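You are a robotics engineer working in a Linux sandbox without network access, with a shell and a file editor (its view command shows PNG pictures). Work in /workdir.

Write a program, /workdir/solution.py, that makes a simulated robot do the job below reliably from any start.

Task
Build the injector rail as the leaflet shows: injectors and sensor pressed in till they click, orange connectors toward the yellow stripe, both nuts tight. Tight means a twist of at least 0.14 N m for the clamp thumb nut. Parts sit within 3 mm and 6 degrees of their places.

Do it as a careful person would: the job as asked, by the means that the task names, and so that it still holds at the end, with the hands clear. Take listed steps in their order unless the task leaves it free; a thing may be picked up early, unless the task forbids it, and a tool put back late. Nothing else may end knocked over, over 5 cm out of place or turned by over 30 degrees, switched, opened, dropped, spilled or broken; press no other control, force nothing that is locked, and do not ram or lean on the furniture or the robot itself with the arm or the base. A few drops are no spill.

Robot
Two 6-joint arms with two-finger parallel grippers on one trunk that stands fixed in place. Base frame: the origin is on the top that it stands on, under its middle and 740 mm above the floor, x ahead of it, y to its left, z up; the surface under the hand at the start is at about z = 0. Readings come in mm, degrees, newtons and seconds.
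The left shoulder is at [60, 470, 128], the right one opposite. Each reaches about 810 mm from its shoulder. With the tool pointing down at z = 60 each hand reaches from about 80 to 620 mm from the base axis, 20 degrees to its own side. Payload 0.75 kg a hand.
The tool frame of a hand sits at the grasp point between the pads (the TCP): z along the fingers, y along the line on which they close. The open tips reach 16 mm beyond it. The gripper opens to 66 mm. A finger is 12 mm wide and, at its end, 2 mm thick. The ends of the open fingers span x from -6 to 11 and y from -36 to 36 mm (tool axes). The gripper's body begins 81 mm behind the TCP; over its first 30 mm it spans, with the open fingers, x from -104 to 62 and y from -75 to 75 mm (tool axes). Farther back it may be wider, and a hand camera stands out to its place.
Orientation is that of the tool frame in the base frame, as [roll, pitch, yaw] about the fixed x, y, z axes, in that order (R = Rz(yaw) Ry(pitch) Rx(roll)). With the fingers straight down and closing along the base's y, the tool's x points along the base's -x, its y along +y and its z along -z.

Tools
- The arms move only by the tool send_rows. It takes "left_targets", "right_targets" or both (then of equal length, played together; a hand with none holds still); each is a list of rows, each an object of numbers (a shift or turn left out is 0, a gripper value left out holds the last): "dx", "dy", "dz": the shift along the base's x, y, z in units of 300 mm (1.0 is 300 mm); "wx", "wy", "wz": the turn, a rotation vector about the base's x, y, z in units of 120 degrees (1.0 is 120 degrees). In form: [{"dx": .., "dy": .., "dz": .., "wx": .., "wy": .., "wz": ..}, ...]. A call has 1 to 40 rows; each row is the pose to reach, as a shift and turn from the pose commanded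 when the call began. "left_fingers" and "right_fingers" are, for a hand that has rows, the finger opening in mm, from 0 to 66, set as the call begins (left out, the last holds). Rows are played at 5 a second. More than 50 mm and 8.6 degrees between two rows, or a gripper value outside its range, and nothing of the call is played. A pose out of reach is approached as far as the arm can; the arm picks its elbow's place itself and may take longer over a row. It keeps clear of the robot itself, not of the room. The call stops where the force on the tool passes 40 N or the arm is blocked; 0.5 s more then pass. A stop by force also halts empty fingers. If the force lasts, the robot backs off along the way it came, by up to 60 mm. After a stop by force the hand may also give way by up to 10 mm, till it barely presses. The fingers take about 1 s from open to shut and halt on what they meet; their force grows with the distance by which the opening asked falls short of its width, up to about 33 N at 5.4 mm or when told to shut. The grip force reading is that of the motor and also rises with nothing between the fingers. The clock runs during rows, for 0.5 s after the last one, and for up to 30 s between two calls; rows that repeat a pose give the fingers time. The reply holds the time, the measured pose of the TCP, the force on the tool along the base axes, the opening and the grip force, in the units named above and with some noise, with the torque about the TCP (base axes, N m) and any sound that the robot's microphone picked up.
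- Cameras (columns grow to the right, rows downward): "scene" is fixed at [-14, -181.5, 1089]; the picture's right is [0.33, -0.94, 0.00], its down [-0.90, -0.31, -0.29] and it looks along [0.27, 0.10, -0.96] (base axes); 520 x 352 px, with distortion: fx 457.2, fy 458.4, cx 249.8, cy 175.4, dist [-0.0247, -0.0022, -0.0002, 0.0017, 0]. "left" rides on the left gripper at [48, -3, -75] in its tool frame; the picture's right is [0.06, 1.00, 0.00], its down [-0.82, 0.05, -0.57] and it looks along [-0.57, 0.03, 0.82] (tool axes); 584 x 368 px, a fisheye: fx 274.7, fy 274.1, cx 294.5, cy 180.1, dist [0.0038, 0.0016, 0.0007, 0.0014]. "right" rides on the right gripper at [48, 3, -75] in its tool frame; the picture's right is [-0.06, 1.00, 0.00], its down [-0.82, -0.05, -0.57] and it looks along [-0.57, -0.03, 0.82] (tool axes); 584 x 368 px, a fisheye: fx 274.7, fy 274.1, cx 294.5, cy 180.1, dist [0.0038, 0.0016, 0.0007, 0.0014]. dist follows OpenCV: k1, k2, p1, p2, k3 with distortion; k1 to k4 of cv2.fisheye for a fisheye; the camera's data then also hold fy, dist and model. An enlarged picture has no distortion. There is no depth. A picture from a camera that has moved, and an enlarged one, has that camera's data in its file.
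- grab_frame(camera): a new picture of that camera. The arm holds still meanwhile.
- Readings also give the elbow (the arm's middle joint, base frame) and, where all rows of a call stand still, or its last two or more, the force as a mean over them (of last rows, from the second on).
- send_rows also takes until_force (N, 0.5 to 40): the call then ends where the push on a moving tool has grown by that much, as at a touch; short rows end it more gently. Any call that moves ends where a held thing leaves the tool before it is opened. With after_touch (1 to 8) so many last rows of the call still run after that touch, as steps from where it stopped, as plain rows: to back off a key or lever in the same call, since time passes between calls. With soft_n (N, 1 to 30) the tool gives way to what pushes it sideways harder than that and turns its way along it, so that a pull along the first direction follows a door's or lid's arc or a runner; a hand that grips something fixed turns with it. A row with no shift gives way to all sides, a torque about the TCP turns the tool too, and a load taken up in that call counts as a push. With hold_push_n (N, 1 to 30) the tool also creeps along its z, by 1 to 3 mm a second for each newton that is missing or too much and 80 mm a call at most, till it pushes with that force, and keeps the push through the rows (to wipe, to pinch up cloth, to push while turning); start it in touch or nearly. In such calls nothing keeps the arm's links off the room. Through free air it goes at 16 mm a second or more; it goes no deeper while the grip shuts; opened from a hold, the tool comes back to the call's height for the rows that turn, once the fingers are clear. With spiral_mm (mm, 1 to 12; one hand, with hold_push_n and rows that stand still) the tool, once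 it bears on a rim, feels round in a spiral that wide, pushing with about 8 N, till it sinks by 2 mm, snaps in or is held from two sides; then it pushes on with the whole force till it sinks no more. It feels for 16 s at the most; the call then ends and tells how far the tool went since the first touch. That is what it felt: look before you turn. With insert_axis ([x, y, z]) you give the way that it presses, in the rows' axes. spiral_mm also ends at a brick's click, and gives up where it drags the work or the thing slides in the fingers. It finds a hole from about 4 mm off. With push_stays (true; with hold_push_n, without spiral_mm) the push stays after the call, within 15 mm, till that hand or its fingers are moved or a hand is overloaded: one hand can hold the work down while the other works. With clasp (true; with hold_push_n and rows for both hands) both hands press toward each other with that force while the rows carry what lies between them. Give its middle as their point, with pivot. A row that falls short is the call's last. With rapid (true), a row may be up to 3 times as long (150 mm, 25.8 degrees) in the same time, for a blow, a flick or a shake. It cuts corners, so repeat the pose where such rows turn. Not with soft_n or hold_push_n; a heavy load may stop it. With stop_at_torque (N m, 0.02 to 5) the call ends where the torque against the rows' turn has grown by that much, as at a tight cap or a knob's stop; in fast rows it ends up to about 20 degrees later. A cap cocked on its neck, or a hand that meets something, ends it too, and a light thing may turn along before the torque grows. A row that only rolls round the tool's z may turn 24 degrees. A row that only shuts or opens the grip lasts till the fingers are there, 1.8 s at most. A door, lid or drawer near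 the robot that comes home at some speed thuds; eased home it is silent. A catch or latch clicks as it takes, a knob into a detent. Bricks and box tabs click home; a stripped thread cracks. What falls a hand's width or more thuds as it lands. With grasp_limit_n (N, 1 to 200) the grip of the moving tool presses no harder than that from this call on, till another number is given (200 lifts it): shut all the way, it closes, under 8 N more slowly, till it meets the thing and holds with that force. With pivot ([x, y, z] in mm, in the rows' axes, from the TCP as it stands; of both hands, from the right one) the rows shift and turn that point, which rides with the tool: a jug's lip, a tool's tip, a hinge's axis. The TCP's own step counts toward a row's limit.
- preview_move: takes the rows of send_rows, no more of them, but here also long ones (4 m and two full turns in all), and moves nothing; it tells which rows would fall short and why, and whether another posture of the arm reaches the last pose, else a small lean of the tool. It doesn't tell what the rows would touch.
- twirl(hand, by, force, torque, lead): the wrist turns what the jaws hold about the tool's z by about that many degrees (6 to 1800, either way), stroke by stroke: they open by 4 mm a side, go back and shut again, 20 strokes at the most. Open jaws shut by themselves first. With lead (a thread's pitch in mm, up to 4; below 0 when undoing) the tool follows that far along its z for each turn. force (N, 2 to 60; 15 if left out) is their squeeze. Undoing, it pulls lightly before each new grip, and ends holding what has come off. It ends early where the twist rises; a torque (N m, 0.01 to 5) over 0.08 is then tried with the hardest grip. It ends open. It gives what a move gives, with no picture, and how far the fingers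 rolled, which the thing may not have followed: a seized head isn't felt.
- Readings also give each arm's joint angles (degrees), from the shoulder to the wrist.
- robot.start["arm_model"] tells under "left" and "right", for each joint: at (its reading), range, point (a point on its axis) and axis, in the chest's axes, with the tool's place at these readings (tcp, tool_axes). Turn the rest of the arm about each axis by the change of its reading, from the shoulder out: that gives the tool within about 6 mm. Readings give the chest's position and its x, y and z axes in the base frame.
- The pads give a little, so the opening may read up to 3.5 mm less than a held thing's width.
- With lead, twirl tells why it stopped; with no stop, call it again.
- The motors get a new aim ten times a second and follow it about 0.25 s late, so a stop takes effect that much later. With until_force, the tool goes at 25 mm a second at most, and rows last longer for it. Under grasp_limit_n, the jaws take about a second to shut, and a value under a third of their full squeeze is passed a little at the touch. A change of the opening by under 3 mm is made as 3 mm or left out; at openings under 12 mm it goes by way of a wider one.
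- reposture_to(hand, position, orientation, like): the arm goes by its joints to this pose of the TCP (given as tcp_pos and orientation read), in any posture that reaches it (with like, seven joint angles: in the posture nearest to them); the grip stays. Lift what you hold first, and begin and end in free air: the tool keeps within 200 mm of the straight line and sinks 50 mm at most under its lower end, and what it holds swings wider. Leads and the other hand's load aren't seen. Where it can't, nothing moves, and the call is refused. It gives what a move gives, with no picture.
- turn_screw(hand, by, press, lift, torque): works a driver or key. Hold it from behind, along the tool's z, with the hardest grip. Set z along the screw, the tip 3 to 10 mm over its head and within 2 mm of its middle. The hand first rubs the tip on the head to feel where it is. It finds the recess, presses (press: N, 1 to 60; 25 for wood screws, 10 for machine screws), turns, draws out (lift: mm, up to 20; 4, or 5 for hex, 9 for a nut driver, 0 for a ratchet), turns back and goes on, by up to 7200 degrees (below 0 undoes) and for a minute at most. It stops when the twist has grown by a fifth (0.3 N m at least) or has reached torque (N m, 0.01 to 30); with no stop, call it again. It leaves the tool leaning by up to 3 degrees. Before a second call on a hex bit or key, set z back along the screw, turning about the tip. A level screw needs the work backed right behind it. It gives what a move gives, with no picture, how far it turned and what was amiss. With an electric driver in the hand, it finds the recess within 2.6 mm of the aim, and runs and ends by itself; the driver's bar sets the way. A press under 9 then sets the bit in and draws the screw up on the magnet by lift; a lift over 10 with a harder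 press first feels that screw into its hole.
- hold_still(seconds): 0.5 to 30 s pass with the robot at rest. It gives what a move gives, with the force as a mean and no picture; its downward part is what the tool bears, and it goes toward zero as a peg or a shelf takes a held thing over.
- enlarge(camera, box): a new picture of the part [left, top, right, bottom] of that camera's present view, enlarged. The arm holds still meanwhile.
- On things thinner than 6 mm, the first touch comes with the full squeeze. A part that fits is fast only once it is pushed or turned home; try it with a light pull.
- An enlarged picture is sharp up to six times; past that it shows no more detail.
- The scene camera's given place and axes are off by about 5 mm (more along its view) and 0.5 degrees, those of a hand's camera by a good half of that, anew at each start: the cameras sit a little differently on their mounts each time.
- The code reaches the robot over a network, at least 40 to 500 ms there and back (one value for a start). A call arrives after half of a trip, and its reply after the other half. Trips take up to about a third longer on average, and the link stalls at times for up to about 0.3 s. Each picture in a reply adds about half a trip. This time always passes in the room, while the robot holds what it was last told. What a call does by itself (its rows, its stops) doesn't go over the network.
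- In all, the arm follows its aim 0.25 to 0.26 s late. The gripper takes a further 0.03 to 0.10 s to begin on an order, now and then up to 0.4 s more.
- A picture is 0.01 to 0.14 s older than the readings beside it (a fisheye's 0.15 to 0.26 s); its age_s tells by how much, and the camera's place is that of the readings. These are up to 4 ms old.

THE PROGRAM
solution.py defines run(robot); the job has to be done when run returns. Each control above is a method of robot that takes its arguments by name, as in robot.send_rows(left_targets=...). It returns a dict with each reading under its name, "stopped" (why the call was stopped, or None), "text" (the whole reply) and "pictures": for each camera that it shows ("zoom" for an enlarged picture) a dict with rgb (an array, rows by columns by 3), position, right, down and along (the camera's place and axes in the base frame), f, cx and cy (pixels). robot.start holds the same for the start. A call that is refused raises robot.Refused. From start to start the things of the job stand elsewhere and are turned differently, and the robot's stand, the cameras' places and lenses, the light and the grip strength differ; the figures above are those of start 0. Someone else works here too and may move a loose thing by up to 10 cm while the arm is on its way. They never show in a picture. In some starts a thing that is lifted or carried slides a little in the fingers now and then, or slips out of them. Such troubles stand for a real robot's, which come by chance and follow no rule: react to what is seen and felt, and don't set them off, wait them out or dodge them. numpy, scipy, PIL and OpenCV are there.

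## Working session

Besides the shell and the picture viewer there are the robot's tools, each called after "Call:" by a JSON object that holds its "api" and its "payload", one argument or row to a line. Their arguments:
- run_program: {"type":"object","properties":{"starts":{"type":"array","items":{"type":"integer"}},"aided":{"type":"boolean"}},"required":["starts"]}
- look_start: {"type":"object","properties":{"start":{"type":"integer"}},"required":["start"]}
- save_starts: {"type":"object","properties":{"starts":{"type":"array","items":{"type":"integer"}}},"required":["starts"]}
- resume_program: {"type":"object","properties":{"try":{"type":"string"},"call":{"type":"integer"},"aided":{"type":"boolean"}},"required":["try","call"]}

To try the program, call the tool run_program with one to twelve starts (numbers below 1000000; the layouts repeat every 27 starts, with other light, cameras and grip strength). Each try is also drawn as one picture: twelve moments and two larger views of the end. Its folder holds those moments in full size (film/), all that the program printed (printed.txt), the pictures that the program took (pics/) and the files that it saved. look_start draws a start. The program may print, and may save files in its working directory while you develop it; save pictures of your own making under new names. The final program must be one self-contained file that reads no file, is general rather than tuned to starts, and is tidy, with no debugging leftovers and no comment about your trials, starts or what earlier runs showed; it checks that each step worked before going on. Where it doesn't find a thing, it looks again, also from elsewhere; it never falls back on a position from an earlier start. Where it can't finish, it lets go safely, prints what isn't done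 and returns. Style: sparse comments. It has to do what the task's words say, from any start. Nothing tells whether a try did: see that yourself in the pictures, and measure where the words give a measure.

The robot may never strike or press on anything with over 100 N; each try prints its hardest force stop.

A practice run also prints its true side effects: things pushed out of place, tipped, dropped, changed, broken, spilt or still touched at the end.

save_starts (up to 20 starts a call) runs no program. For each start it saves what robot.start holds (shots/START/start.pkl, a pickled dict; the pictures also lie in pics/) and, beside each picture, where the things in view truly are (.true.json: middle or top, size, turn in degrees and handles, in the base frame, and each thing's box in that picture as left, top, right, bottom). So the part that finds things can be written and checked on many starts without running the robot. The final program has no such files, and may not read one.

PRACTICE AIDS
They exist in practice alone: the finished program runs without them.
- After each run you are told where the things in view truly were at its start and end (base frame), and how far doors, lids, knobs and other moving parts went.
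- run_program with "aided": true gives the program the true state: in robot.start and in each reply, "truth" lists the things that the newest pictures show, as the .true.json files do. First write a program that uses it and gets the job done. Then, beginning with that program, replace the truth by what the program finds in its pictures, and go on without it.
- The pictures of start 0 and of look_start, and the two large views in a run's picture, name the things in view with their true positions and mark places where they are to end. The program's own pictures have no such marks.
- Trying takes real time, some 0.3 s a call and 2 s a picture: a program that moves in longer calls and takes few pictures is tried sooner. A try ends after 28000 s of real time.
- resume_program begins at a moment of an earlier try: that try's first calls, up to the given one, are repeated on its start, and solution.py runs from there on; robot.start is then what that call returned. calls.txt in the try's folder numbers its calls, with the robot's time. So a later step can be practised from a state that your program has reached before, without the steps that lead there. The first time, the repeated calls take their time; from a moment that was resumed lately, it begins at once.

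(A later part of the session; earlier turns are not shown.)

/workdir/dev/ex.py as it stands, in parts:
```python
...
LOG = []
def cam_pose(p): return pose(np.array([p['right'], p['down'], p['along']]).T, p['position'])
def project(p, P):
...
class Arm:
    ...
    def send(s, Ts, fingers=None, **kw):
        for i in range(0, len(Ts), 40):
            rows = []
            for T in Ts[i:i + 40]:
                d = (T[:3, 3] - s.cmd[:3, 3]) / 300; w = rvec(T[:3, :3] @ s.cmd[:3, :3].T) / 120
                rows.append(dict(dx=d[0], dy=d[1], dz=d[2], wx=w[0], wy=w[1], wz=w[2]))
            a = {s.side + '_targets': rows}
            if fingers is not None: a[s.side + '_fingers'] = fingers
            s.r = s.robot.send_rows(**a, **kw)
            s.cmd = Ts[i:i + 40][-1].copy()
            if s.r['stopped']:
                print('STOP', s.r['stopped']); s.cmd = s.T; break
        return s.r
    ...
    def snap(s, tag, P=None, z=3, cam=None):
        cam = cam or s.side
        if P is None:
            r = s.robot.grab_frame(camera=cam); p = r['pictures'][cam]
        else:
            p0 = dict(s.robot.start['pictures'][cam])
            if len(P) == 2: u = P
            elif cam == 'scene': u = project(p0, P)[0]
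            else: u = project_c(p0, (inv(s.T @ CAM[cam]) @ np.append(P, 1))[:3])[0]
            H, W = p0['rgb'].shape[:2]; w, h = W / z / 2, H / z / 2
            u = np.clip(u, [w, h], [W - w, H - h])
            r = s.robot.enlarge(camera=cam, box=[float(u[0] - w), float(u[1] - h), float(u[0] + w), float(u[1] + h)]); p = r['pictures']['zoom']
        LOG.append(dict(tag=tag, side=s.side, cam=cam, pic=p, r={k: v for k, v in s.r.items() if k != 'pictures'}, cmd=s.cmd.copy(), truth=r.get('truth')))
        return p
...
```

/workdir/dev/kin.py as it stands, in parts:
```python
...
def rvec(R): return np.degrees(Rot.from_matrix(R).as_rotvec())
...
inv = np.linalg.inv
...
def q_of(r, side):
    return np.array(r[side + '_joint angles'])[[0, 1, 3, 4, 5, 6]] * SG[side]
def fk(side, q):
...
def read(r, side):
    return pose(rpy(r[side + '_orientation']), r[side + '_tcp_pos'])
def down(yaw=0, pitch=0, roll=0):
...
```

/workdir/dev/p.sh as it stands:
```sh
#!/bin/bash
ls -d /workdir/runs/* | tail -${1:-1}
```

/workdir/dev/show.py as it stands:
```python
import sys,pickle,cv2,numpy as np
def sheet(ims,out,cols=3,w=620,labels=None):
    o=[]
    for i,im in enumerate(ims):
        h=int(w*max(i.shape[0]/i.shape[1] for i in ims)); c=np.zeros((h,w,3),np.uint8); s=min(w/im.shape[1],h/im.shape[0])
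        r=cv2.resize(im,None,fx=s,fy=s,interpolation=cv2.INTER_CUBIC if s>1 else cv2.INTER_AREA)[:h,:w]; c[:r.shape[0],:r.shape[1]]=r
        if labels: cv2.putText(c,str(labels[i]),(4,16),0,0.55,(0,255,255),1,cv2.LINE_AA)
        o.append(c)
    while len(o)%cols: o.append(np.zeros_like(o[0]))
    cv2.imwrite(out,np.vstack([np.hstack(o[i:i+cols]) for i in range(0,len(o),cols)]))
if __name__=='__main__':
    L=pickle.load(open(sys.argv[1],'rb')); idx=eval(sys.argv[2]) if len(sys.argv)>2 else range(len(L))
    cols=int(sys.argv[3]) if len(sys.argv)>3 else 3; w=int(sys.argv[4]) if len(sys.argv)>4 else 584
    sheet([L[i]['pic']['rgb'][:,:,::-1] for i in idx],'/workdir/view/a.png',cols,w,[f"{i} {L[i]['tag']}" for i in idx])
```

```bash
cd /workdir/dev; python3 - <<'E'
from ex import *
O=pickle.load(open('fits.pkl','rb'))
for side in ('left','right'):
    E=[inv(read(o['r'],side))@o['C'] for o in O if o['side']==side]
    p=np.array([e[:3,3] for e in E]); v=np.array([rvec(e[:3,:3]) for e in E])
    print(side,np.median(p,0).round(3).tolist(),p.std(0),np.median(v,0).round(3).tolist(),v.std(0))
E
mkdir -p ../src; cd ../src; cat > a_geom.py <<'E'
"""Builds the injector rail: seals, injectors, sensor, clamp bar and thumb nuts."""
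import itertools

import cv2
import numpy as np
from numpy.linalg import inv, norm
from scipy.spatial import ConvexHull

# ---------------------------------------------------------------- geometry (mm, degrees)

X, Y, Z = np.eye(3)


def turn(vector):
    return cv2.Rodrigues(np.radians(np.asarray(vector, float)))[0]


def angles(R):
    return np.degrees(cv2.Rodrigues(np.ascontiguousarray(R[:3, :3]))[0].ravel())


def pose(R=None, p=None):
    T = np.eye(4)
    if R is not None:
        T[:3, :3] = R
    if p is not None:
        T[:3, 3] = p
    return T


def shift(x, y, z):
    return pose(None, (x, y, z))


def spin(vector):
    return pose(turn(vector))


def apply(T, points):
    return np.asarray(points) @ T[:3, :3].T + T[:3, 3]


def unit(v):
    return v / (norm(v) + 1e-12)


def wrap(a):
    return (a + 180) % 360 - 180


def heading(v):
    return np.degrees(np.arctan2(v[1], v[0]))


def between(a, b):
    return np.degrees(np.arccos(np.clip(unit(a) @ unit(b), -1, 1)))


def swing(a, b):
    """The least turn that takes direction a to direction b."""
    return turn(unit(np.cross(a, b)) * between(a, b))


def nudge(T, x, centre=(0, 0, 0)):
    """T shifted by x[:3] and turned by x[3:] about its own point centre."""
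    R, c = turn(x[3:]), apply(T, centre)
    return pose(R, c - R @ c + x[:3]) @ T


def difference(A, B, centre=(0, 0, 0)):
    return np.r_[apply(A, centre) - apply(B, centre), angles(A[:3, :3] @ B[:3, :3].T)]


def downward(yaw=0, pitch=0, roll=0):
    return turn(Z * yaw) @ np.diag([-1., 1, -1]) @ turn(Y * pitch) @ turn(X * roll)


def ring(r, z, x=0, y=0, n=40):
    a = np.arange(n) * 2 * np.pi / n
    return np.c_[x + r * np.cos(a), y + r * np.sin(a), np.full(n, z)]


class Solid:
    """A convex piece; with a colour, its outline is looked for in pictures."""

    def __init__(self, points, colour=None):
        self.points, self.colour = np.array(points, float), colour
        self.planes = np.unique(ConvexHull(self.points).equations.round(5), axis=0)


class Hole:
    def __init__(self, r, z, colour, x=0):
        self.points, self.colour, self.planes = ring(r, z, x), colour, None


def lathe(profile, colour=None, x=0):
    return Solid(np.vstack([ring(r, z, x) for r, z in profile]), colour)


def rod(r, z0, z1, colour=None, x=0):
    return lathe([(r, z0), (r, z1)], colour, x)


def box(xs, ys, zs, colour=None):
    return Solid(list(itertools.product(xs, ys, zs)), colour)


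# ---------------------------------------------------------------- the parts, each in its own frame

PORTS, STUDS, SENSOR_PORT = (-60, -20, 20, 60), (-94, 94), 128
RAIL_TOP, SHOULDER, STUD_TOP = 34, 74, 90
SHAPES = {
    'rail': [box((-108, 146), (-16.85, 16.85), (4, RAIL_TOP), 'red'), box((-80, 80), (-36, -24), (3.9, 4.1), 'yellow'),
             box((-125, 163), (-40, 40), (0, 3.8)), box((-138, -108), (-9, 9), (10, 28)), Hole(5, RAIL_TOP, 'lit', SENSOR_PORT)]
            + [Hole(9.2, RAIL_TOP, 'lit', x) for x in PORTS]
            + [rod(r, z0, z1, None, x) for x in STUDS for r, z0, z1 in ((6.3, RAIL_TOP, SHOULDER), (3, SHOULDER, STUD_TOP))],
    'seal': [lathe([(8.4, 0), (9, .6), (9, 10.4), (8.4, 11)], 'green'), Hole(5.4, 11, 'lit green')],
    'injector': [rod(5, 0, 26), lathe([(9.5, 25.8), (11.05, 27.4), (11.05, 30)], 'black'), rod(11, 30, 36.8),
                 lathe([(11.05, 36.8), (11.05, 58.9), (9.5, 60.5)], 'black'), lathe([(4.5, 60.5), (4.5, 77.3), (3.8, 78)], 'brass'),
                 box((-6.5, 6.5), (10, 25.1), (41.3, 54.2), 'orange')],
    'sensor': [lathe([(3.9, 0), (4.9, 1), (4.9, 14.2)], 'brass'), lathe([(9.8, 14.2), (10.35, 14.8), (10.35, 18.4), (9.8, 19)], 'brass'),
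               lathe([(8.4, 19), (10.35, 21), (10.35, 35.9), (8.1, 38.2)], 'blue'), lathe([(5.9, 38.2), (5.9, 45.5), (5.4, 46)], 'black')],
    'bar': [box((-106, 106), (-11, 11), (0, 8), 'steel')] + [Hole(5.4, 8, 'lit', x) for x in PORTS] + [Hole(3.5, 8, 'lit', x) for x in STUDS],
    'nut': [lathe([(10.5, 4.7), (11, 5.2), (11, 15.5), (10.5, 16)], 'brass'), rod(8, 0, 4.7), Hole(3.3, 16, 'lit')],
}


def fingers(opening, tips_only=False):
    levels = [(16, (-1.65, 8.3), (0, 1.85)), (-20, (-16.4, 16.9), (4.6, 13.8))] + [(-48, (-28, 27), (6, 24))] * (not tips_only)
    return [Solid([(x, s * (opening / 2 + y), z) for z, xs, ys in levels for x in xs for y in ys], 'black') for s in (-1, 1)]


E
cat > b_vision.py <<'E'
# ---------------------------------------------------------------- pictures


class Picture:
    def __init__(self, data):
        self.data, self.rgb, self.f = data, data['rgb'], data['f']
        self.given = pose(np.array([data['right'], data['down'], data['along']]).T, data['position'])
        self.pose = self.given
        self.maps = {}

    def project(self, points):
        """Pixels of points in the camera's frame."""
        c, d = np.atleast_2d(points), self.data
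        r = np.hypot(c[:, 0], c[:, 1]) + 1e-9
        if d.get('model') == 'fisheye':
            t = np.arctan2(r, c[:, 2])
            gain = t * np.polyval(np.r_[d['dist'][::-1], 1], t * t) / r
        else:
            gain = 1 / np.maximum(c[:, 2], 1e-3)
            if 'dist' in d:
                gain = gain * np.polyval([d['dist'][1], d['dist'][0], 1], np.minimum(r * gain, 1) ** 2)
        return c[:, :2] * gain[:, None] * [self.f, d.get('fy', self.f)] + [d['cx'], d['cy']]

    def feature(self, colour):
        """A map that is higher on that colour than on what surrounds it."""
        if colour not in self.maps:
            image = cv2.GaussianBlur(self.rgb.astype('f4'), (0, 0), .8) + 12
            R, G, B = (image / 100).transpose(2, 0, 1)
            r, g, b = np.log(image).transpose(2, 0, 1)
            self.maps[colour] = {'red': R - G, 'lit': r, 'lit green': g, 'green': 1.5 * (g - r), 'orange': 1.5 * (R - G), 'blue': b - r,
                                 'brass': 2 * (G - B), 'yellow': G - B, 'black': -(r + g + b) / 3, 'steel': 3 * (b - r)}[colour]
        return self.maps[colour]

    def edges(self, pixels, normals, colours, blur):
        """How sharply each colour falls off outward at pixels (points x trials x 2), from -1 to 1."""
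        out = np.zeros(pixels.shape[:2], 'f4')
        for colour in set(colours):
            key, rows = (colour, round(blur, 1)), colours == colour
            if key not in self.maps:
                soft = cv2.GaussianBlur(self.feature(colour), (0, 0), blur)
                self.maps[key] = np.dstack([cv2.Sobel(soft, -1, 1, 0), cv2.Sobel(soft, -1, 0, 1)]) * np.float32(-.31 * np.hypot(blur, 1.2))
            slope = cv2.remap(self.maps[key], pixels[rows].astype('f4'), None, cv2.INTER_LINEAR)
            out[rows] = (slope * normals[rows, None]).sum(2)
        return out / (np.abs(out) + .15)


def hidden(points, eye, solids, margin):
    out = np.zeros(len(points), bool)
    for s in solids:
        if s.planes is not None:
            a = points @ s.planes[:, :3].T + s.planes[:, 3] - margin
            b = (eye - points) @ s.planes[:, :3].T
            t = -a / np.where(np.abs(b) < 1e-9, 1e-9, b)
            out |= np.where(b < 0, t, 0).max(1).clip(0) < np.where(b >= 0, t, 1).min(1)
    return out


def outline(shape, T, picture, screens=()):
    """The visible outline of a shape at T in the camera's frame: points, pixels, outward normals, colours."""
    P, D, C = [np.zeros((0, 3))], [np.zeros((0, 3))], []
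    for s in shape:
        c = apply(T, s.points)
        if s.colour is None or c[:, 2].max() < 20:
            continue
        hull = cv2.convexHull((1000 * c[:, :2] / c[:, 2:].clip(5)).astype('f4'), returnPoints=False)[:, 0]
        a, b = s.points[hull], s.points[np.roll(hull, -1)]
        length = norm(b - a, axis=1)
        end = np.cumsum(length)
        n = int(np.clip(end[-1] * picture.f / norm(c, axis=1).min() / 6, 16, 300))
        at = (np.arange(n) + .5) * end[-1] / n
        k = np.searchsorted(end, at)
        along = (b - a)[k] / length[k, None]
        P.append(b[k] - along * (end[k] - at)[:, None])
        D.append(-along if s.planes is None else along)
        C += [s.colour] * n
    P, D, C = np.vstack(P), np.vstack(D), np.array(C)
    c = apply(T, P)
    u = picture.project(c)
    t = picture.project(apply(T, P + .05 * D)) - u
    N = np.c_[t[:, 1], -t[:, 0]] / (norm(t, axis=1)[:, None] + 1e-12)
    keep = (c[:, 2] > 10) & (u > 4).all(1) & (u < np.array(picture.rgb.shape[1::-1]) - 5).all(1)
    keep[keep] = ~hidden(P[keep], inv(T)[:3, 3], shape, -.15)
    for solids, S in screens:
        keep[keep] = ~hidden(apply(inv(S), c[keep]), inv(S)[:3, 3], solids, .4)
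    return P[keep], u[keep], N[keep], C[keep]


class Fit:
    """Fits a shape's outline to a picture, from a guess with the given spread (mm, degrees; base axes).

    T is the pose in the base frame, score the share of the outline found, info how well the picture fixes the pose.
    """

    def __init__(self, shape, guess, picture, screens=(), reach=6., spread=(5, 5, 5, 3, 3, 3), centre=None):
        self.T, self.score, self.count = guess, 0., 0
        eye = inv(picture.pose)
        screens = [(solids, eye @ S) for solids, S in screens]
        P, u, N, C = outline(shape, eye @ guess, picture, screens)
        if len(P) < 12:
            return
        self.centre = centre = P.mean(0) if centre is None else np.asarray(centre, float)
        scale = picture.f / norm(apply(eye @ guess, centre))
        prior = np.diag(1 / np.array(spread, float) ** 2) if np.ndim(spread) == 1 else inv(spread)
        T = guess
        if reach * scale > 5:
            step = max(1.2, reach * scale / 25)
            g = np.arange(-reach * scale, reach * scale + .1, step)
            grid = np.stack(np.meshgrid(g, g), -1).reshape(-1, 2)
            score = picture.edges(u[:, None] + grid, N, C, max(step, .5 * scale)).clip(0).mean(0)
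            best = grid[(score * (1 - .15 * (grid ** 2).sum(1) / (reach * scale) ** 2)).argmax()]
            c = apply(guess, centre)
            J = (picture.project(apply(eye, c + np.eye(3))) - picture.project(apply(eye, c))).T
            T = shift(*np.linalg.solve(100 * J.T @ J + prior[:3, :3], 100 * J.T @ best)) @ guess
        for span in np.maximum(np.array([2.5, 2, 1.3, .8, .5, .4]).clip(0, reach) * scale, [4, 4, 3, 3, 2.5, 2]):
            P, u, N, C = outline(shape, eye @ T, picture, screens)
            if len(P) < 12:
                return
            t = np.linspace(-span, span, 41)
            S = picture.edges(u[:, None] + t[:, None] * N[:, None], N, C, max(.7, span / 8))
            S[:, 1:-1] *= (S[:, 1:-1] >= S[:, :-2]) & (S[:, 1:-1] > S[:, 2:])
            S = S[:, 1:-1] * (1 - .4 * (t[1:-1] / span) ** 2)
            d, sure = t[1:-1][S.argmax(1)], (2 * S.max(1) - .3).clip(0, 1)
            J = np.stack([((picture.project(apply(eye @ nudge(T, .01 * e, centre), P)) - u) * N).sum(1) * 100 for e in np.eye(6)], 1)
            pull, x = prior @ difference(T, guess, centre), np.zeros(6)
            for tolerance in span / np.array([1, 2, 3, 4]):
                H = J.T * sure / (1 + ((d - J @ x) / tolerance) ** 2) ** 2 / max(2, span / 2) ** 2
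                x = np.linalg.solve(H @ J + prior, H @ d - pull)
            T = nudge(T, x, centre)
        found = (sure > .2) & (np.abs(d - J @ x) < max(1.2, .25 * scale))
        self.T, self.score, self.count, self.info = T, found.mean(), found.sum(), H @ J
        self.by_colour = {colour: found[C == colour].mean() for colour in set(C)}


E
cat > c_arm.py <<'E'
# ---------------------------------------------------------------- the arms

UPPER_ARM, FOREARM, HAND, CRANK = 305.94, 300., 199.8, 11.31
LOWEST, HIGHEST = np.array([-165, -95, 30, -165, 12, -170]), np.array([165, 66, 172, 165, 123, 170])
BAND = np.array([.18, .85, .4, .22, .28, .18])  # a joint sticks until its command is this far from it
SAG = np.array([0, -.6, -.25, 0, 0, 0])
MOUNTS = {'left': pose(turn((-28.09, -26.43, 83.59)), (47.7, -2.5, -75.9)), 'right': pose(turn((-26.9, -28.5, 90.2)), (47.8, 2.6, -76.3))}


class Trouble(Exception):
    """A step did not work out."""


def skeleton(q):
    """Elbow, wrist and tool pose, from the shoulder."""
    R = turn(Z * q[0])
    elbow = (R @ turn(Y * (q[1] + CRANK)))[:, 2] * UPPER_ARM
    R = R @ turn(Y * (q[1] + q[2]))
    wrist = elbow + R[:, 2] * FOREARM
    R = R @ turn(Z * q[3]) @ turn(Y * q[4]) @ turn(Z * q[5])
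    return elbow, wrist, pose(R, wrist + R[:, 2] * HAND)


def joints(T):
    w = T[:3, 3] - T[:3, 2] * HAND
    bend = np.arccos(np.clip((w @ w - UPPER_ARM ** 2 - FOREARM ** 2) / (2 * UPPER_ARM * FOREARM), -1, 1))
    lean = np.arctan2(np.hypot(w[0], w[1]), w[2]) - np.arctan2(FOREARM * np.sin(bend), UPPER_ARM + FOREARM * np.cos(bend))
    M = (turn(Z * heading(w)) @ turn(Y * np.degrees(lean + bend))).T @ T[:3, :3]
    return np.array([heading(w), np.degrees(lean) - CRANK, np.degrees(bend) + CRANK,
                     heading(M[:2, 2]), np.degrees(np.arccos(np.clip(M[2, 2], -1, 1))), heading((-M[2, 0], M[2, 1]))])


class Arm:
    """Poses are true ones: the readings, put right by error (joint offsets, base shift, camera mount)."""

    def __init__(self, robot, side):
        self.robot, self.side, self.sign = robot, side, 1 if side == 'left' else -1
        self.base = shift(60, 470 * self.sign, 128)
        self.error = np.zeros(15)
        self.lens = Picture(robot.start['pictures'][side])
        self.note(robot.start)
        self.aim, self.way, self.lag = self.q, np.zeros(6), SAG.copy()

    def note(self, reply):
        r, p, y = reply[self.side + '_orientation']
        self.q = joints(inv(self.base) @ pose(turn(Z * y) @ turn(Y * p) @ turn(X * r), reply[self.side + '_tcp_pos']))
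        self.opening, self.force = reply[self.side + '_opening'], np.array(reply[self.side + '_force'])
        self.reply = reply

    def tool_at(self, q, error=None):
        e = self.error if error is None else error
        return shift(*e[6:9]) @ self.base @ skeleton(q + e[:6])[2]

    def mount(self, error=None):
        e = self.error if error is None else error
        return MOUNTS[self.side] @ pose(turn(e[12:]), e[9:12])

    @property
    def tool(self):
        return self.tool_at(self.q)

    def solve(self, T):
        return wrap(joints(inv(shift(*self.error[6:9]) @ self.base) @ T) - self.error[:6])

    def reaches(self, T, spare=0):
        q = self.solve(T)
        return bool((q > LOWEST + spare).all() and (q < HIGHEST - spare).all())

    def play(self, path, opening=None, **options):
        """Commands joint postures as rows; false if the call was stopped."""
        for first in range(0, len(path), 40):
            start, rows = skeleton(self.aim)[2], []
            for q in path[first:first + 40]:
                d = difference(skeleton(q)[2], start) / np.repeat((300, 120), 3)
                rows.append(dict(zip(('dx', 'dy', 'dz', 'wx', 'wy', 'wz'), d.tolist())))
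            if opening is not None:
                options[self.side + '_fingers'] = float(opening)
            self.note(self.robot.send_rows(**{self.side + '_targets': rows}, **options))
            self.aim = q
            if self.reply['stopped']:
                self.aim, self.way = self.q, np.zeros(6)
                return False
        return True

    def steps(self, a, b, pace=40.):
        """Postures from a to b, evenly by the joints, none more than pace mm from the last."""
        n = 1
        while True:
            path = [a + (b - a) * k / n for k in range(n + 1)]
            poses = [skeleton(q)[2] for q in path]
            moves = np.array([difference(B, A) for A, B in zip(poses, poses[1:])])
            over = max(norm(moves[:, :3], axis=1).max() / pace, norm(moves[:, 3:], axis=1).max() / 7.5)
            if over <= 1:
                return path[1:]
            n = int(n * over) + 1

    def lead(self, change, moving):
        """How far each joint's command must be ahead for it to move by change."""
        way = np.where(moving, np.sign(change), self.way)
        self.lag = self.lag + (way - self.way) * BAND * .8
        self.way = way
        return self.lag

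    def drive(self, goals, pace=40., rest=1, moving=None, **options):
        """Goes through these postures, leading each joint by its friction."""
        path, last, aim = [], self.q, self.aim
        for q in goals:
            active = np.abs(q - last) > .01 if moving is None else moving
            ahead = np.where(active, q + self.lead(q - last, active), aim)
            path += self.steps(aim, ahead, pace)
            last, aim = q, ahead
        done = self.play(path + [aim] * rest, **options)
        self.lag = self.aim - self.q if done else SAG.copy()
        return done

    def line(self, T, pace=12., **options):
        start = self.tool
        d = difference(T, start)
        n = int(max(norm(d[:3]) / pace, norm(d[3:]) / 6)) + 1
        return self.drive([self.solve(nudge(start, d * k / n)) for k in range(1, n + 1)], **options)

    def settle(self, T, point=(0, 0, 0), across=.3, along=1., tilt=.8, tries=8):
        """Brings the tool's point to its place in T. The last bit across the tool is left to the wrist, which sticks least."""
        for _ in range(tries):
            d = difference(T, self.tool, point)
            d = np.r_[d[:3] @ T[:3, :3], d[3:] @ T[:3, :3]]
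            if norm(d[:2]) < across and abs(d[2]) < along and norm(d[3:]) < tilt:
                return True
            J = np.array([difference(self.tool_at(self.q + e), self.tool, point) for e in np.eye(6)]).T
            J = np.vstack([T[:3, :3].T @ J[:3], T[:3, :3].T @ J[3:]])
            for free in ((3, 4, 5), (0, 3, 4, 5), (2, 3, 4, 5), (0, 2, 3, 4, 5), range(6)):
                moving, weight = np.isin(range(6), free), np.array([10 / across] * 2 + [1 / along] + [1 / tilt] * 3)
                change = np.linalg.lstsq(J * moving * weight[:, None], d * weight, rcond=None)[0]
                rest = d - J @ change
                if abs(rest[2]) < .8 * along and norm(rest[3:]) < .8 * tilt:
                    break
            if not self.drive([self.q + change], moving=moving & (np.abs(change) > .015)):
                return False
        return False

    def resync(self):
        """Makes the commanded pose a known one; in free air only."""
        self.note(self.robot.reposture_to(hand=self.side, position=self.reply[self.side + '_tcp_pos'], orientation=self.reply[self.side + '_orientation'],
                                          like=self.reply[self.side + '_joint angles']))
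        self.aim, self.way, self.lag = self.q, np.zeros(6), SAG.copy()

    def grip(self, opening, force=None):
        options = {} if force is None else {'grasp_limit_n': force}
        self.play([self.aim] * 2, opening, **options)

    def look(self, point=None, size=150):
        """A picture from the hand: the whole view, or size mm round a point."""
        if point is None:
            picture = Picture(self.robot.grab_frame(camera=self.side)['pictures'][self.side])
        else:
            c = apply(inv(self.tool @ self.mount()), point)
            height, width = self.lens.rgb.shape[:2]
            half = np.clip(self.lens.f * np.arctan2(size / 2, norm(c)), 45, height / 2 - 1)
            u = self.lens.project(c)[0].clip(half, (width - half - 1, height - half - 1))
            picture = Picture(self.robot.enlarge(camera=self.side, box=np.r_[u - half, u + half].tolist())['pictures']['zoom'])
        self.q = picture.q = joints(inv(self.base) @ picture.given @ inv(MOUNTS[self.side]))
        picture.pose = self.tool @ self.mount()
        return picture

    def view(self, point, distance, R):
        """The tool pose with axes R whose camera looks at a point from that far."""
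        camera = pose(R) @ self.mount()
        return pose(R, point - camera[:3, 2] * distance - camera[:3, 3])


E
```

```text
left [47.911, -2.923, -75.859] [0.64 0.54 0.33] [-28.098, -26.47, 83.65] [0.07 0.07 0.04]
right [47.767, 2.905, -76.546] [0.42 0.38 0.19] [-26.84, -28.518, 90.229] [0.07 0.07 0.05]
```

```bash
cd /workdir/src; python3 - <<'E'
s=open('c_arm.py').read()
s=s.replace("MOUNTS = {'left': pose(turn((-28.09, -26.43, 83.59)), (47.7, -2.5, -75.9)), 'right': pose(turn((-26.9, -28.5, 90.2)), (47.8, 2.6, -76.3))}",
"MOUNTS = {'left': pose(turn((-28.1, -26.47, 83.65)), (47.9, -2.9, -75.9)), 'right': pose(turn((-26.84, -28.52, 90.23)), (47.8, 2.9, -76.3))}")
open('c_arm.py','w').write(s)
E
cat > d_room.py <<'E'
# ---------------------------------------------------------------- what stands in the way

SHAPES['long block'] = [box((-100, 100), (-35, 35), (0, 32), 'wood')]
SHAPES['square block'] = [box((-30, 30), (-30, 30), (0, 20), 'wood')]
SHAPES['leaflet'] = [Solid([(x, y, z) for x in (-210, 210) for y, z in ((0, 0), (134, 265), (193, 0))])]
SHAPES['pole'] = [rod(48, 0, 50), Solid(np.vstack([ring(32, 40), ring(60, 700, -150)]))]
SHAPES['foot'] = [rod(108, 0, 22), rod(62, 0, 170)]


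def lattice(xs, ys, zs, gap):
    axes = [np.linspace(a, b, int(abs(b - a) / gap) + 2) for a, b in (xs, ys, zs)]
    P = np.array(list(itertools.product(*axes)))
    return P[((P == P.min(0)) | (P == P.max(0))).any(1)]


def cloud(shape, gap=5):
    """Points on the edges and faces of a shape."""
    out = []
    for s in shape:
        if s.planes is not None and len(s.points) == 8:
            out.append(lattice(*zip(s.points.min(0), s.points.max(0)), gap))
        elif s.planes is not None:
            low, high = s.points[:40:4], s.points[-40::4]
            out += [s.points[::4]] + [low + (high - low) * t for t in np.linspace(0, 1, int((high - low)[0, 2] / gap) + 2)]
    return np.vstack(out)


HAND_BODY = np.vstack([lattice((-30, 30), (-76, 76), (-112, -74), 12), lattice((30, 63), (-10, 10), (-95, -66), 10),
                       lattice((-105, -40), (-23, 23), (-140, -80), 14), lattice((-35, 35), (-35, 35), (-230, -112), 20)])
FINGER = np.array([(np.interp(-z, (-16, 20, 48, 74), np.array((-1.7, -16.4, -28, -22)) * (1 - a) + np.array((8.3, 16.9, 27, 22)) * a),
                    np.interp(-z, (-16, 20, 48, 74), np.array((0, 4, 6, 6)) * (1 - b) + np.array((2, 14, 24, 25)) * b), z)
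                   for z in np.arange(16, -75, -4.5) for a in np.linspace(0, 1, 3 if z > 0 else 7) for b in (0, 1)])


def hand_points(opening):
    one = FINGER + Y * opening / 2
    return np.vstack([one, one * (1, -1, 1), HAND_BODY])


class Thing:
    def __init__(self, kind, T):
        self.kind, self.T, self.shape = kind, T, SHAPES[kind]
        corners = np.vstack([s.points for s in self.shape])
        self.centre = (corners.min(0) + corners.max(0)) / 2
        self.radius = norm(corners - self.centre, axis=1).max()
        self.placed = False

    @property
    def middle(self):
        return apply(self.T, self.centre)

    def distance(self, points, limit=30.):
        points = points[norm(points - self.middle, axis=1) < self.radius + limit]
        if len(points):
            points = apply(inv(self.T), points)
            for s in self.shape:
                if s.planes is not None:
                    limit = min(limit, (points @ s.planes[:, :3].T + s.planes[:, 3]).max(1).min())
        return limit


def clearance(points, things, limit=30.):
    return min([limit] + [t.distance(points, limit) for t in things])


E
cat > e_calib.py <<'E'
# ---------------------------------------------------------------- calibration


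class Calibration:
    """A Kalman filter over both arms' errors and the rail's place (x, y, z, turn)."""

    def __init__(self, arms, rail):
        self.arms, self.rail = arms, rail
        spread = [1.2, .6, .6, 3, 2.5, 3, 2, 2, 1.5, 2.5, 2.5, 3.5, .3, .3, .3]
        self.x, self.P = np.zeros(34), np.diag(np.r_[spread, spread, 1, 1, 1, 1]) ** 2
        self.place_rail(rail.T)

    def place_rail(self, T, spread=(12, 12, .3, 2)):
        self.x[30:] = T[0, 3], T[1, 3], 0, heading(T[:3, 0])
        self.P[30:], self.P[:, 30:] = 0, 0
        self.P[30:, 30:] = np.diag(spread) ** 2
        self.publish()

    def publish(self):
        self.arms[0].error, self.arms[1].error = self.x[:15], self.x[15:30]
        self.rail.T = pose(turn(Z * self.x[33]), self.x[30:33])

    def linearised(self, arm, picture, T, centre, own_fingers=False):
        """How far T, as seen in the picture, is from what the state foretells, and how that changes with the state."""
        seen, first = inv(picture.pose) @ T, 15 * self.arms.index(arm)

        def miss(x):
            tool = arm.tool_at(picture.q, x[first:first + 15])
            foretold = tool if own_fingers else pose(turn(Z * x[33]), x[30:33])
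            return difference(tool @ arm.mount(x[first:first + 15]) @ seen, foretold, centre)

        now = miss(self.x)
        return now, np.array([(miss(self.x + .01 * e) - now) * 100 for e in np.eye(34)]).T

    def update(self, arm, picture, fit, own_fingers=False):
        miss, J = self.linearised(arm, picture, fit.T, fit.centre, own_fingers)
        noise = 4 * inv(fit.info + 1e-4 * np.eye(6)) + np.diag([.25, .25, .3, .12, .12, .12]) ** 2
        S = J @ self.P @ J.T + noise
        if miss @ inv(S) @ miss > 60:
            return False
        K = self.P @ J.T @ inv(S)
        self.x, self.P = self.x - K @ miss, self.P - K @ J @ self.P
        self.publish()
        return True


E
cat > ../dev/devkit.py <<'E'
# ---- development aids
import pickle as _pk, os as _os, time as _time
np.set_printoptions(precision=2, suppress=True, linewidth=200)
_F = open('out.txt', 'w', buffering=1); _N = [0]; _os.makedirs('dbg', exist_ok=True)
def log(*a): print(*a, file=_F)
def dump(tag, picture, items=(), screens=()):
    im = np.ascontiguousarray(picture.rgb[:, :, ::-1]); eye = inv(picture.pose)
    for (shape, T), col in zip(items, [(0, 255, 255), (255, 255, 0), (255, 0, 255), (0, 255, 0)] * 9):
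        for x, y in outline(shape, eye @ T, picture, [(s, eye @ S) for s, S in screens])[1]:
            cv2.circle(im, (int(x * 16), int(y * 16)), 10, col, -1, cv2.LINE_AA, 4)
    _N[0] += 1; name = f'dbg/{_N[0]:03d}_{tag.replace(" ", "_")}'
    cv2.imwrite(name + '.jpg', im, [1, 92])
    _pk.dump(dict(data=picture.data, pose=picture.pose, items=[T for _, T in items], screens=screens and [S for _, S in screens]), open(name + '.pkl', 'wb'))
    return _N[0]
def truth_things(truth):
    out = []
    for t in truth:
        c, yaw, n = np.array(t['centre']), t['yaw'], t['name']; flat = pose(turn(Z * yaw), c * [1, 1, 0])
        if n == 'injector rail body': out.append(Thing('rail', flat @ shift(-12.5, 0, 0)))
        elif n == 'injector seal': out.append(Thing('seal', flat))
        elif n == 'clamp bar': out.append(Thing('bar', flat))
        elif n == 'clamp thumb nut': out.append(Thing('nut', flat))
        elif n == 'injector block': out.append(Thing('long block', flat))
        elif n == 'sensor block': out.append(Thing('square block', flat))
        elif n == 'leaflet': out.append(Thing('leaflet', flat @ shift(0, -96.5, 0)))
        elif n == 'gas injector': out.append(Thing('injector', flat @ shift(0, 0, 11) @ spin(-Z * 90) @ spin(Y * 90) @ spin(-Z * 10) @ shift(0, -7, -39)))
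        elif n == 'pressure sensor': out.append(Thing('sensor', flat @ shift(0, 0, 10.4) @ spin(Y * 90) @ shift(0, 0, -23)))
    return out
E
cat > ../dev/build.sh <<'E'
#!/bin/bash
# build.sh EXPERIMENT : sources + aids + experiment -> solution.py
cd /workdir; cat src/[a-z]_*.py dev/devkit.py $1 > solution.py; python3 -m py_compile solution.py
E
chmod +x ../dev/build.sh
cat > ../dev/sh.py <<'E'
import sys,glob,cv2,os
from show import sheet
run=sys.argv[1]; run=sorted(glob.glob('/workdir/runs/*'))[-1] if run=='last' else sorted(glob.glob(f'/workdir/runs/*{run}*'))[-1]
fs=sorted(glob.glob(run+'/dbg/*.jpg')); a=sys.argv[2]
if a[0].isdigit() or a[0] in '[r-':
    idx=list(eval(a)); fs=[f for i in idx for f in fs if int(os.path.basename(f).split('_')[0])==(i if i>0 else len(fs)+1+i)]
else: fs=[f for f in fs if a in os.path.basename(f)]
cols=int(sys.argv[3]) if len(sys.argv)>3 else 4; w=int(sys.argv[4]) if len(sys.argv)>4 else 400
sheet([cv2.imread(f) for f in fs],'/workdir/view/a.png',cols,w,[os.path.basename(f)[:-4] for f in fs]); print(run,len(fs))
E
cat > ../dev/x0.py <<'E'
class Job:
    def __init__(self, robot):
        self.robot = robot
        self.arms = [Arm(robot, 'left'), Arm(robot, 'right')]
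        self.things = truth_things(robot.start['truth']) + [Thing('pole', np.eye(4))] + [Thing('foot', shift(60, y, 0)) for y in (470, -470)]
        self.rail = self.of('rail')[0]
        self.cal = Calibration(self.arms, self.rail)
    def of(self, kind): return [t for t in self.things if t.kind == kind]
    def go(self, arm, T, pace=40):
        assert arm.reaches(T), (T, arm.solve(T))
        arm.drive([arm.solve(T)], pace)
        if arm.reply['stopped']: log('STOP', arm.reply['stopped'])
    def park(self, arm): self.go(arm, pose(downward(), (300, 470 * arm.sign, 250)))
    def screens(self, arm): return [(fingers(arm.opening), arm.tool)]
    def calibrate(self, arm):
        arm.resync()
        pic = arm.look(apply(arm.tool, (0, 0, 5)), 110)
        f = Fit(fingers(arm.opening, True), arm.tool, pic, reach=8, spread=(4, 4, 4, .3, .3, .3))
        f = Fit(fingers(arm.opening, True), f.T, pic, reach=1.5, spread=(4, 4, 4, .3, .3, .3))
        log(arm.side, 'fingers', f.score, self.cal.update(arm, pic, f, True), arm.error[9:]); dump('fingers', pic, [(fingers(arm.opening, True), f.T)])
        point = apply(self.rail.T, (15, 0, 20)); out = heading(point - arm.base[:3, 3])
        first = True
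        for yaw, pitch, roll, dist in ((0, 15, 0, 330), (0, -15, 0, 230), (70, 10, -20, 250), (140, 25, 0, 230), (-70, 10, 20, 250), (-140, 25, 0, 230)):
            for back in range(0, 300, 20):
                T = arm.view(point, dist, downward(out + yaw, pitch, roll)); T[:3, 3] -= unit((point - arm.base[:3, 3]) * [1, 1, 0]) * back
                T[2, 3] = max(T[2, 3], 135)
                if arm.reaches(T, 4) and clearance(apply(T, hand_points(66)), self.things) >= 30: break
            else: continue
            self.go(arm, T); arm.play([arm.aim])
            pic = arm.look(point, 330)
            f = Fit(SHAPES['rail'], self.rail.T, pic, self.screens(arm), reach=30 if first else 12, spread=(15, 15, 15, 4, 4, 4))
            f = Fit(SHAPES['rail'], f.T, pic, self.screens(arm), reach=2.5, spread=(15, 15, 15, 4, 4, 4))
            first = False
            log(arm.side, back, 'score %.2f' % f.score, f.count, 'miss', difference(f.T, self.rail.T, f.centre), f.score > .6 and self.cal.update(arm, pic, f))
            dump('cal', pic, [(SHAPES['rail'], f.T)], self.screens(arm))
        log(arm.error, self.cal.x[30:], np.sqrt(np.diag(self.cal.P)))
        self.park(arm)
    def begin(self):
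        for a in self.arms: self.park(a)
        for a in self.arms: self.calibrate(a)
        pickle_state(self)
    def see(self, arm, thing, size=70, reach=8, spread=(6, 6, 2, .5, .5, .5), tag=None, guess=None, pic=None):
        guess = thing.T if guess is None else guess
        pic = pic or arm.look(apply(guess, thing.centre), size)
        f = Fit(thing.shape, guess, pic, self.screens(arm), reach=reach, spread=spread)
        n = dump(tag or thing.kind, pic, [(thing.shape, f.T)], self.screens(arm))
        log(f'  #{n} see', thing.kind, 'score %.2f' % f.score, f.count, difference(f.T, guess, thing.centre))
        return f, pic
    def state(self, arm, tag, T=None):
        log(f'  t{arm.reply["time_s"]:.0f}', tag, 'tool', arm.tool[:3, 3], '' if T is None else difference(arm.tool, T), 'F', arm.force, 'open', arm.opening, arm.reply[arm.side + '_finger_force'],
            {k: v for k, v in arm.reply.items() if not any(w in k for w in ('_', 'chest', 'text', 'pictures', 'allow')) and v})
def pickle_state(job):
    _pk.dump((job.cal.x, job.cal.P, [(t.kind, t.T) for t in job.things]), open('state.pkl', 'wb'))
def load_state(job, path):
    job.cal.x, job.cal.P, T = _pk.load(open(path, 'rb')); job.cal.publish()
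E
cat > ../dev/x1.py <<'E'
def run(robot):
    J = Job(robot); J.begin(); L, R = J.arms
    rng = np.random.default_rng(0)
    for arm in J.arms:
        for k in range(6):
            T = pose(downward(-60 * arm.sign + rng.uniform(-90, 90)), (rng.uniform(220, 330), arm.sign * rng.uniform(0, 200), 140))
            J.go(arm, shift(0, 0, 20) @ T); t = arm.reply['time_s']; arm.line(T); J.state(arm, 'line', T)
            ok = arm.settle(T, (0, 0, 20)); J.state(arm, f'settle {ok} {arm.reply["time_s"] - t:.1f}s', T)
            for k in range(2):
                T = shift(0, 0, -3) @ T; arm.line(T, 1.5); J.state(arm, 'down', T)
            p = arm.look(apply(arm.tool, (0, 0, 100)), 50); log('   mount', difference(inv(arm.base @ skeleton(joints(inv(arm.base) @ pose(turn(Z * arm.reply[arm.side + '_orientation'][2]) @ turn(Y * arm.reply[arm.side + '_orientation'][1]) @ turn(X * arm.reply[arm.side + '_orientation'][0]), arm.reply[arm.side + '_tcp_pos'])))[2]) @ p.given, MOUNTS[arm.side]))
        J.park(arm)
E
cd ..; dev/build.sh "dev/x0.py dev/x1.py"
```

```text
(no output)
```

Call:
{"api": "run_program", "payload": {
  "starts": [15],
  "aided": true
}}

```text
start 15: the program ran to its end; ended at 246 s after 195 calls; force stops 0; side effects: none; picture: runs/011_start15/film.png
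truly, at the start (base frame, mm): injector rail body middle [280.0, -42.0, 45.0], turned -90.0 degrees; injector seal middle [89.0, 207.0, 6.0], turned 158.0 degrees; injector seal middle [400.0, 319.0, 6.0], turned 29.0 degrees; injector seal middle [194.0, 39.0, 6.0], turned 57.0 degrees; injector seal middle [379.0, 84.0, 6.0], turned -118.0 degrees; clamp bar middle [236.0, -240.0, 4.0], turned -5.0 degrees; gas injector middle [221.0, 241.0, 10.0], turned 170.0 degrees; gas injector middle [375.0, -25.0, 10.0], turned -164.0 degrees; gas injector middle [476.0, 249.0, 10.0], turned -163.0 degrees; gas injector middle [177.0, -76.0, 10.0], turned -24.0 degrees; clamp thumb nut middle [466.0, -371.0, 8.0], turned 101.0 degrees; clamp thumb nut middle [174.0, -148.0, 8.0], turned -41.0 degrees; pressure sensor middle [87.0, -228.0, 11.0], turned 112.0 degrees; injector block middle [315.0, 250.0, 16.0], turned -90.0 degrees; leaflet middle [529.0, -125.0, 133.0], turned -88.0 degrees; sensor block middle [360.0, -360.0, 10.0], turned -90.0 degrees
truly, at the end (base frame, mm): injector rail body middle [280.0, -42.0, 45.0], turned -90.0 degrees; injector seal middle [89.0, 207.0, 6.0], turned 158.0 degrees; injector seal middle [400.0, 319.0, 6.0], turned 29.0 degrees; injector seal middle [194.0, 39.0, 6.0], turned 57.0 degrees; injector seal middle [379.0, 84.0, 6.0], turned -118.0 degrees; clamp bar middle [236.0, -240.0, 4.0], turned -5.0 degrees; gas injector middle [221.0, 241.0, 10.0], turned 170.0 degrees; gas injector middle [375.0, -25.0, 10.0], turned -164.0 degrees; gas injector middle [476.0, 249.0, 10.0], turned -163.0 degrees; gas injector middle [177.0, -76.0, 10.0], turned -24.0 degrees; clamp thumb nut middle [466.0, -371.0, 8.0], turned 101.0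 degrees; clamp thumb nut middle [174.0, -148.0, 8.0], turned -41.0 degrees; pressure sensor middle [87.0, -228.0, 11.0], turned 112.0 degrees; sensor block middle [360.0, -360.0, 10.0], turned -90.0 degrees; injector block middle [315.0, 250.0, 16.0], turned -90.0 degrees; leaflet middle [529.0, -125.0, 133.0], turned -88.0 degrees
```

```bash
cd /workdir; cut -c1-230 $(dev/p.sh)/out.txt | sed 's/open 6.*//'
```

```text
bash: dev/p.sh: Permission denied
cut: /out.txt: No such file or directory
```

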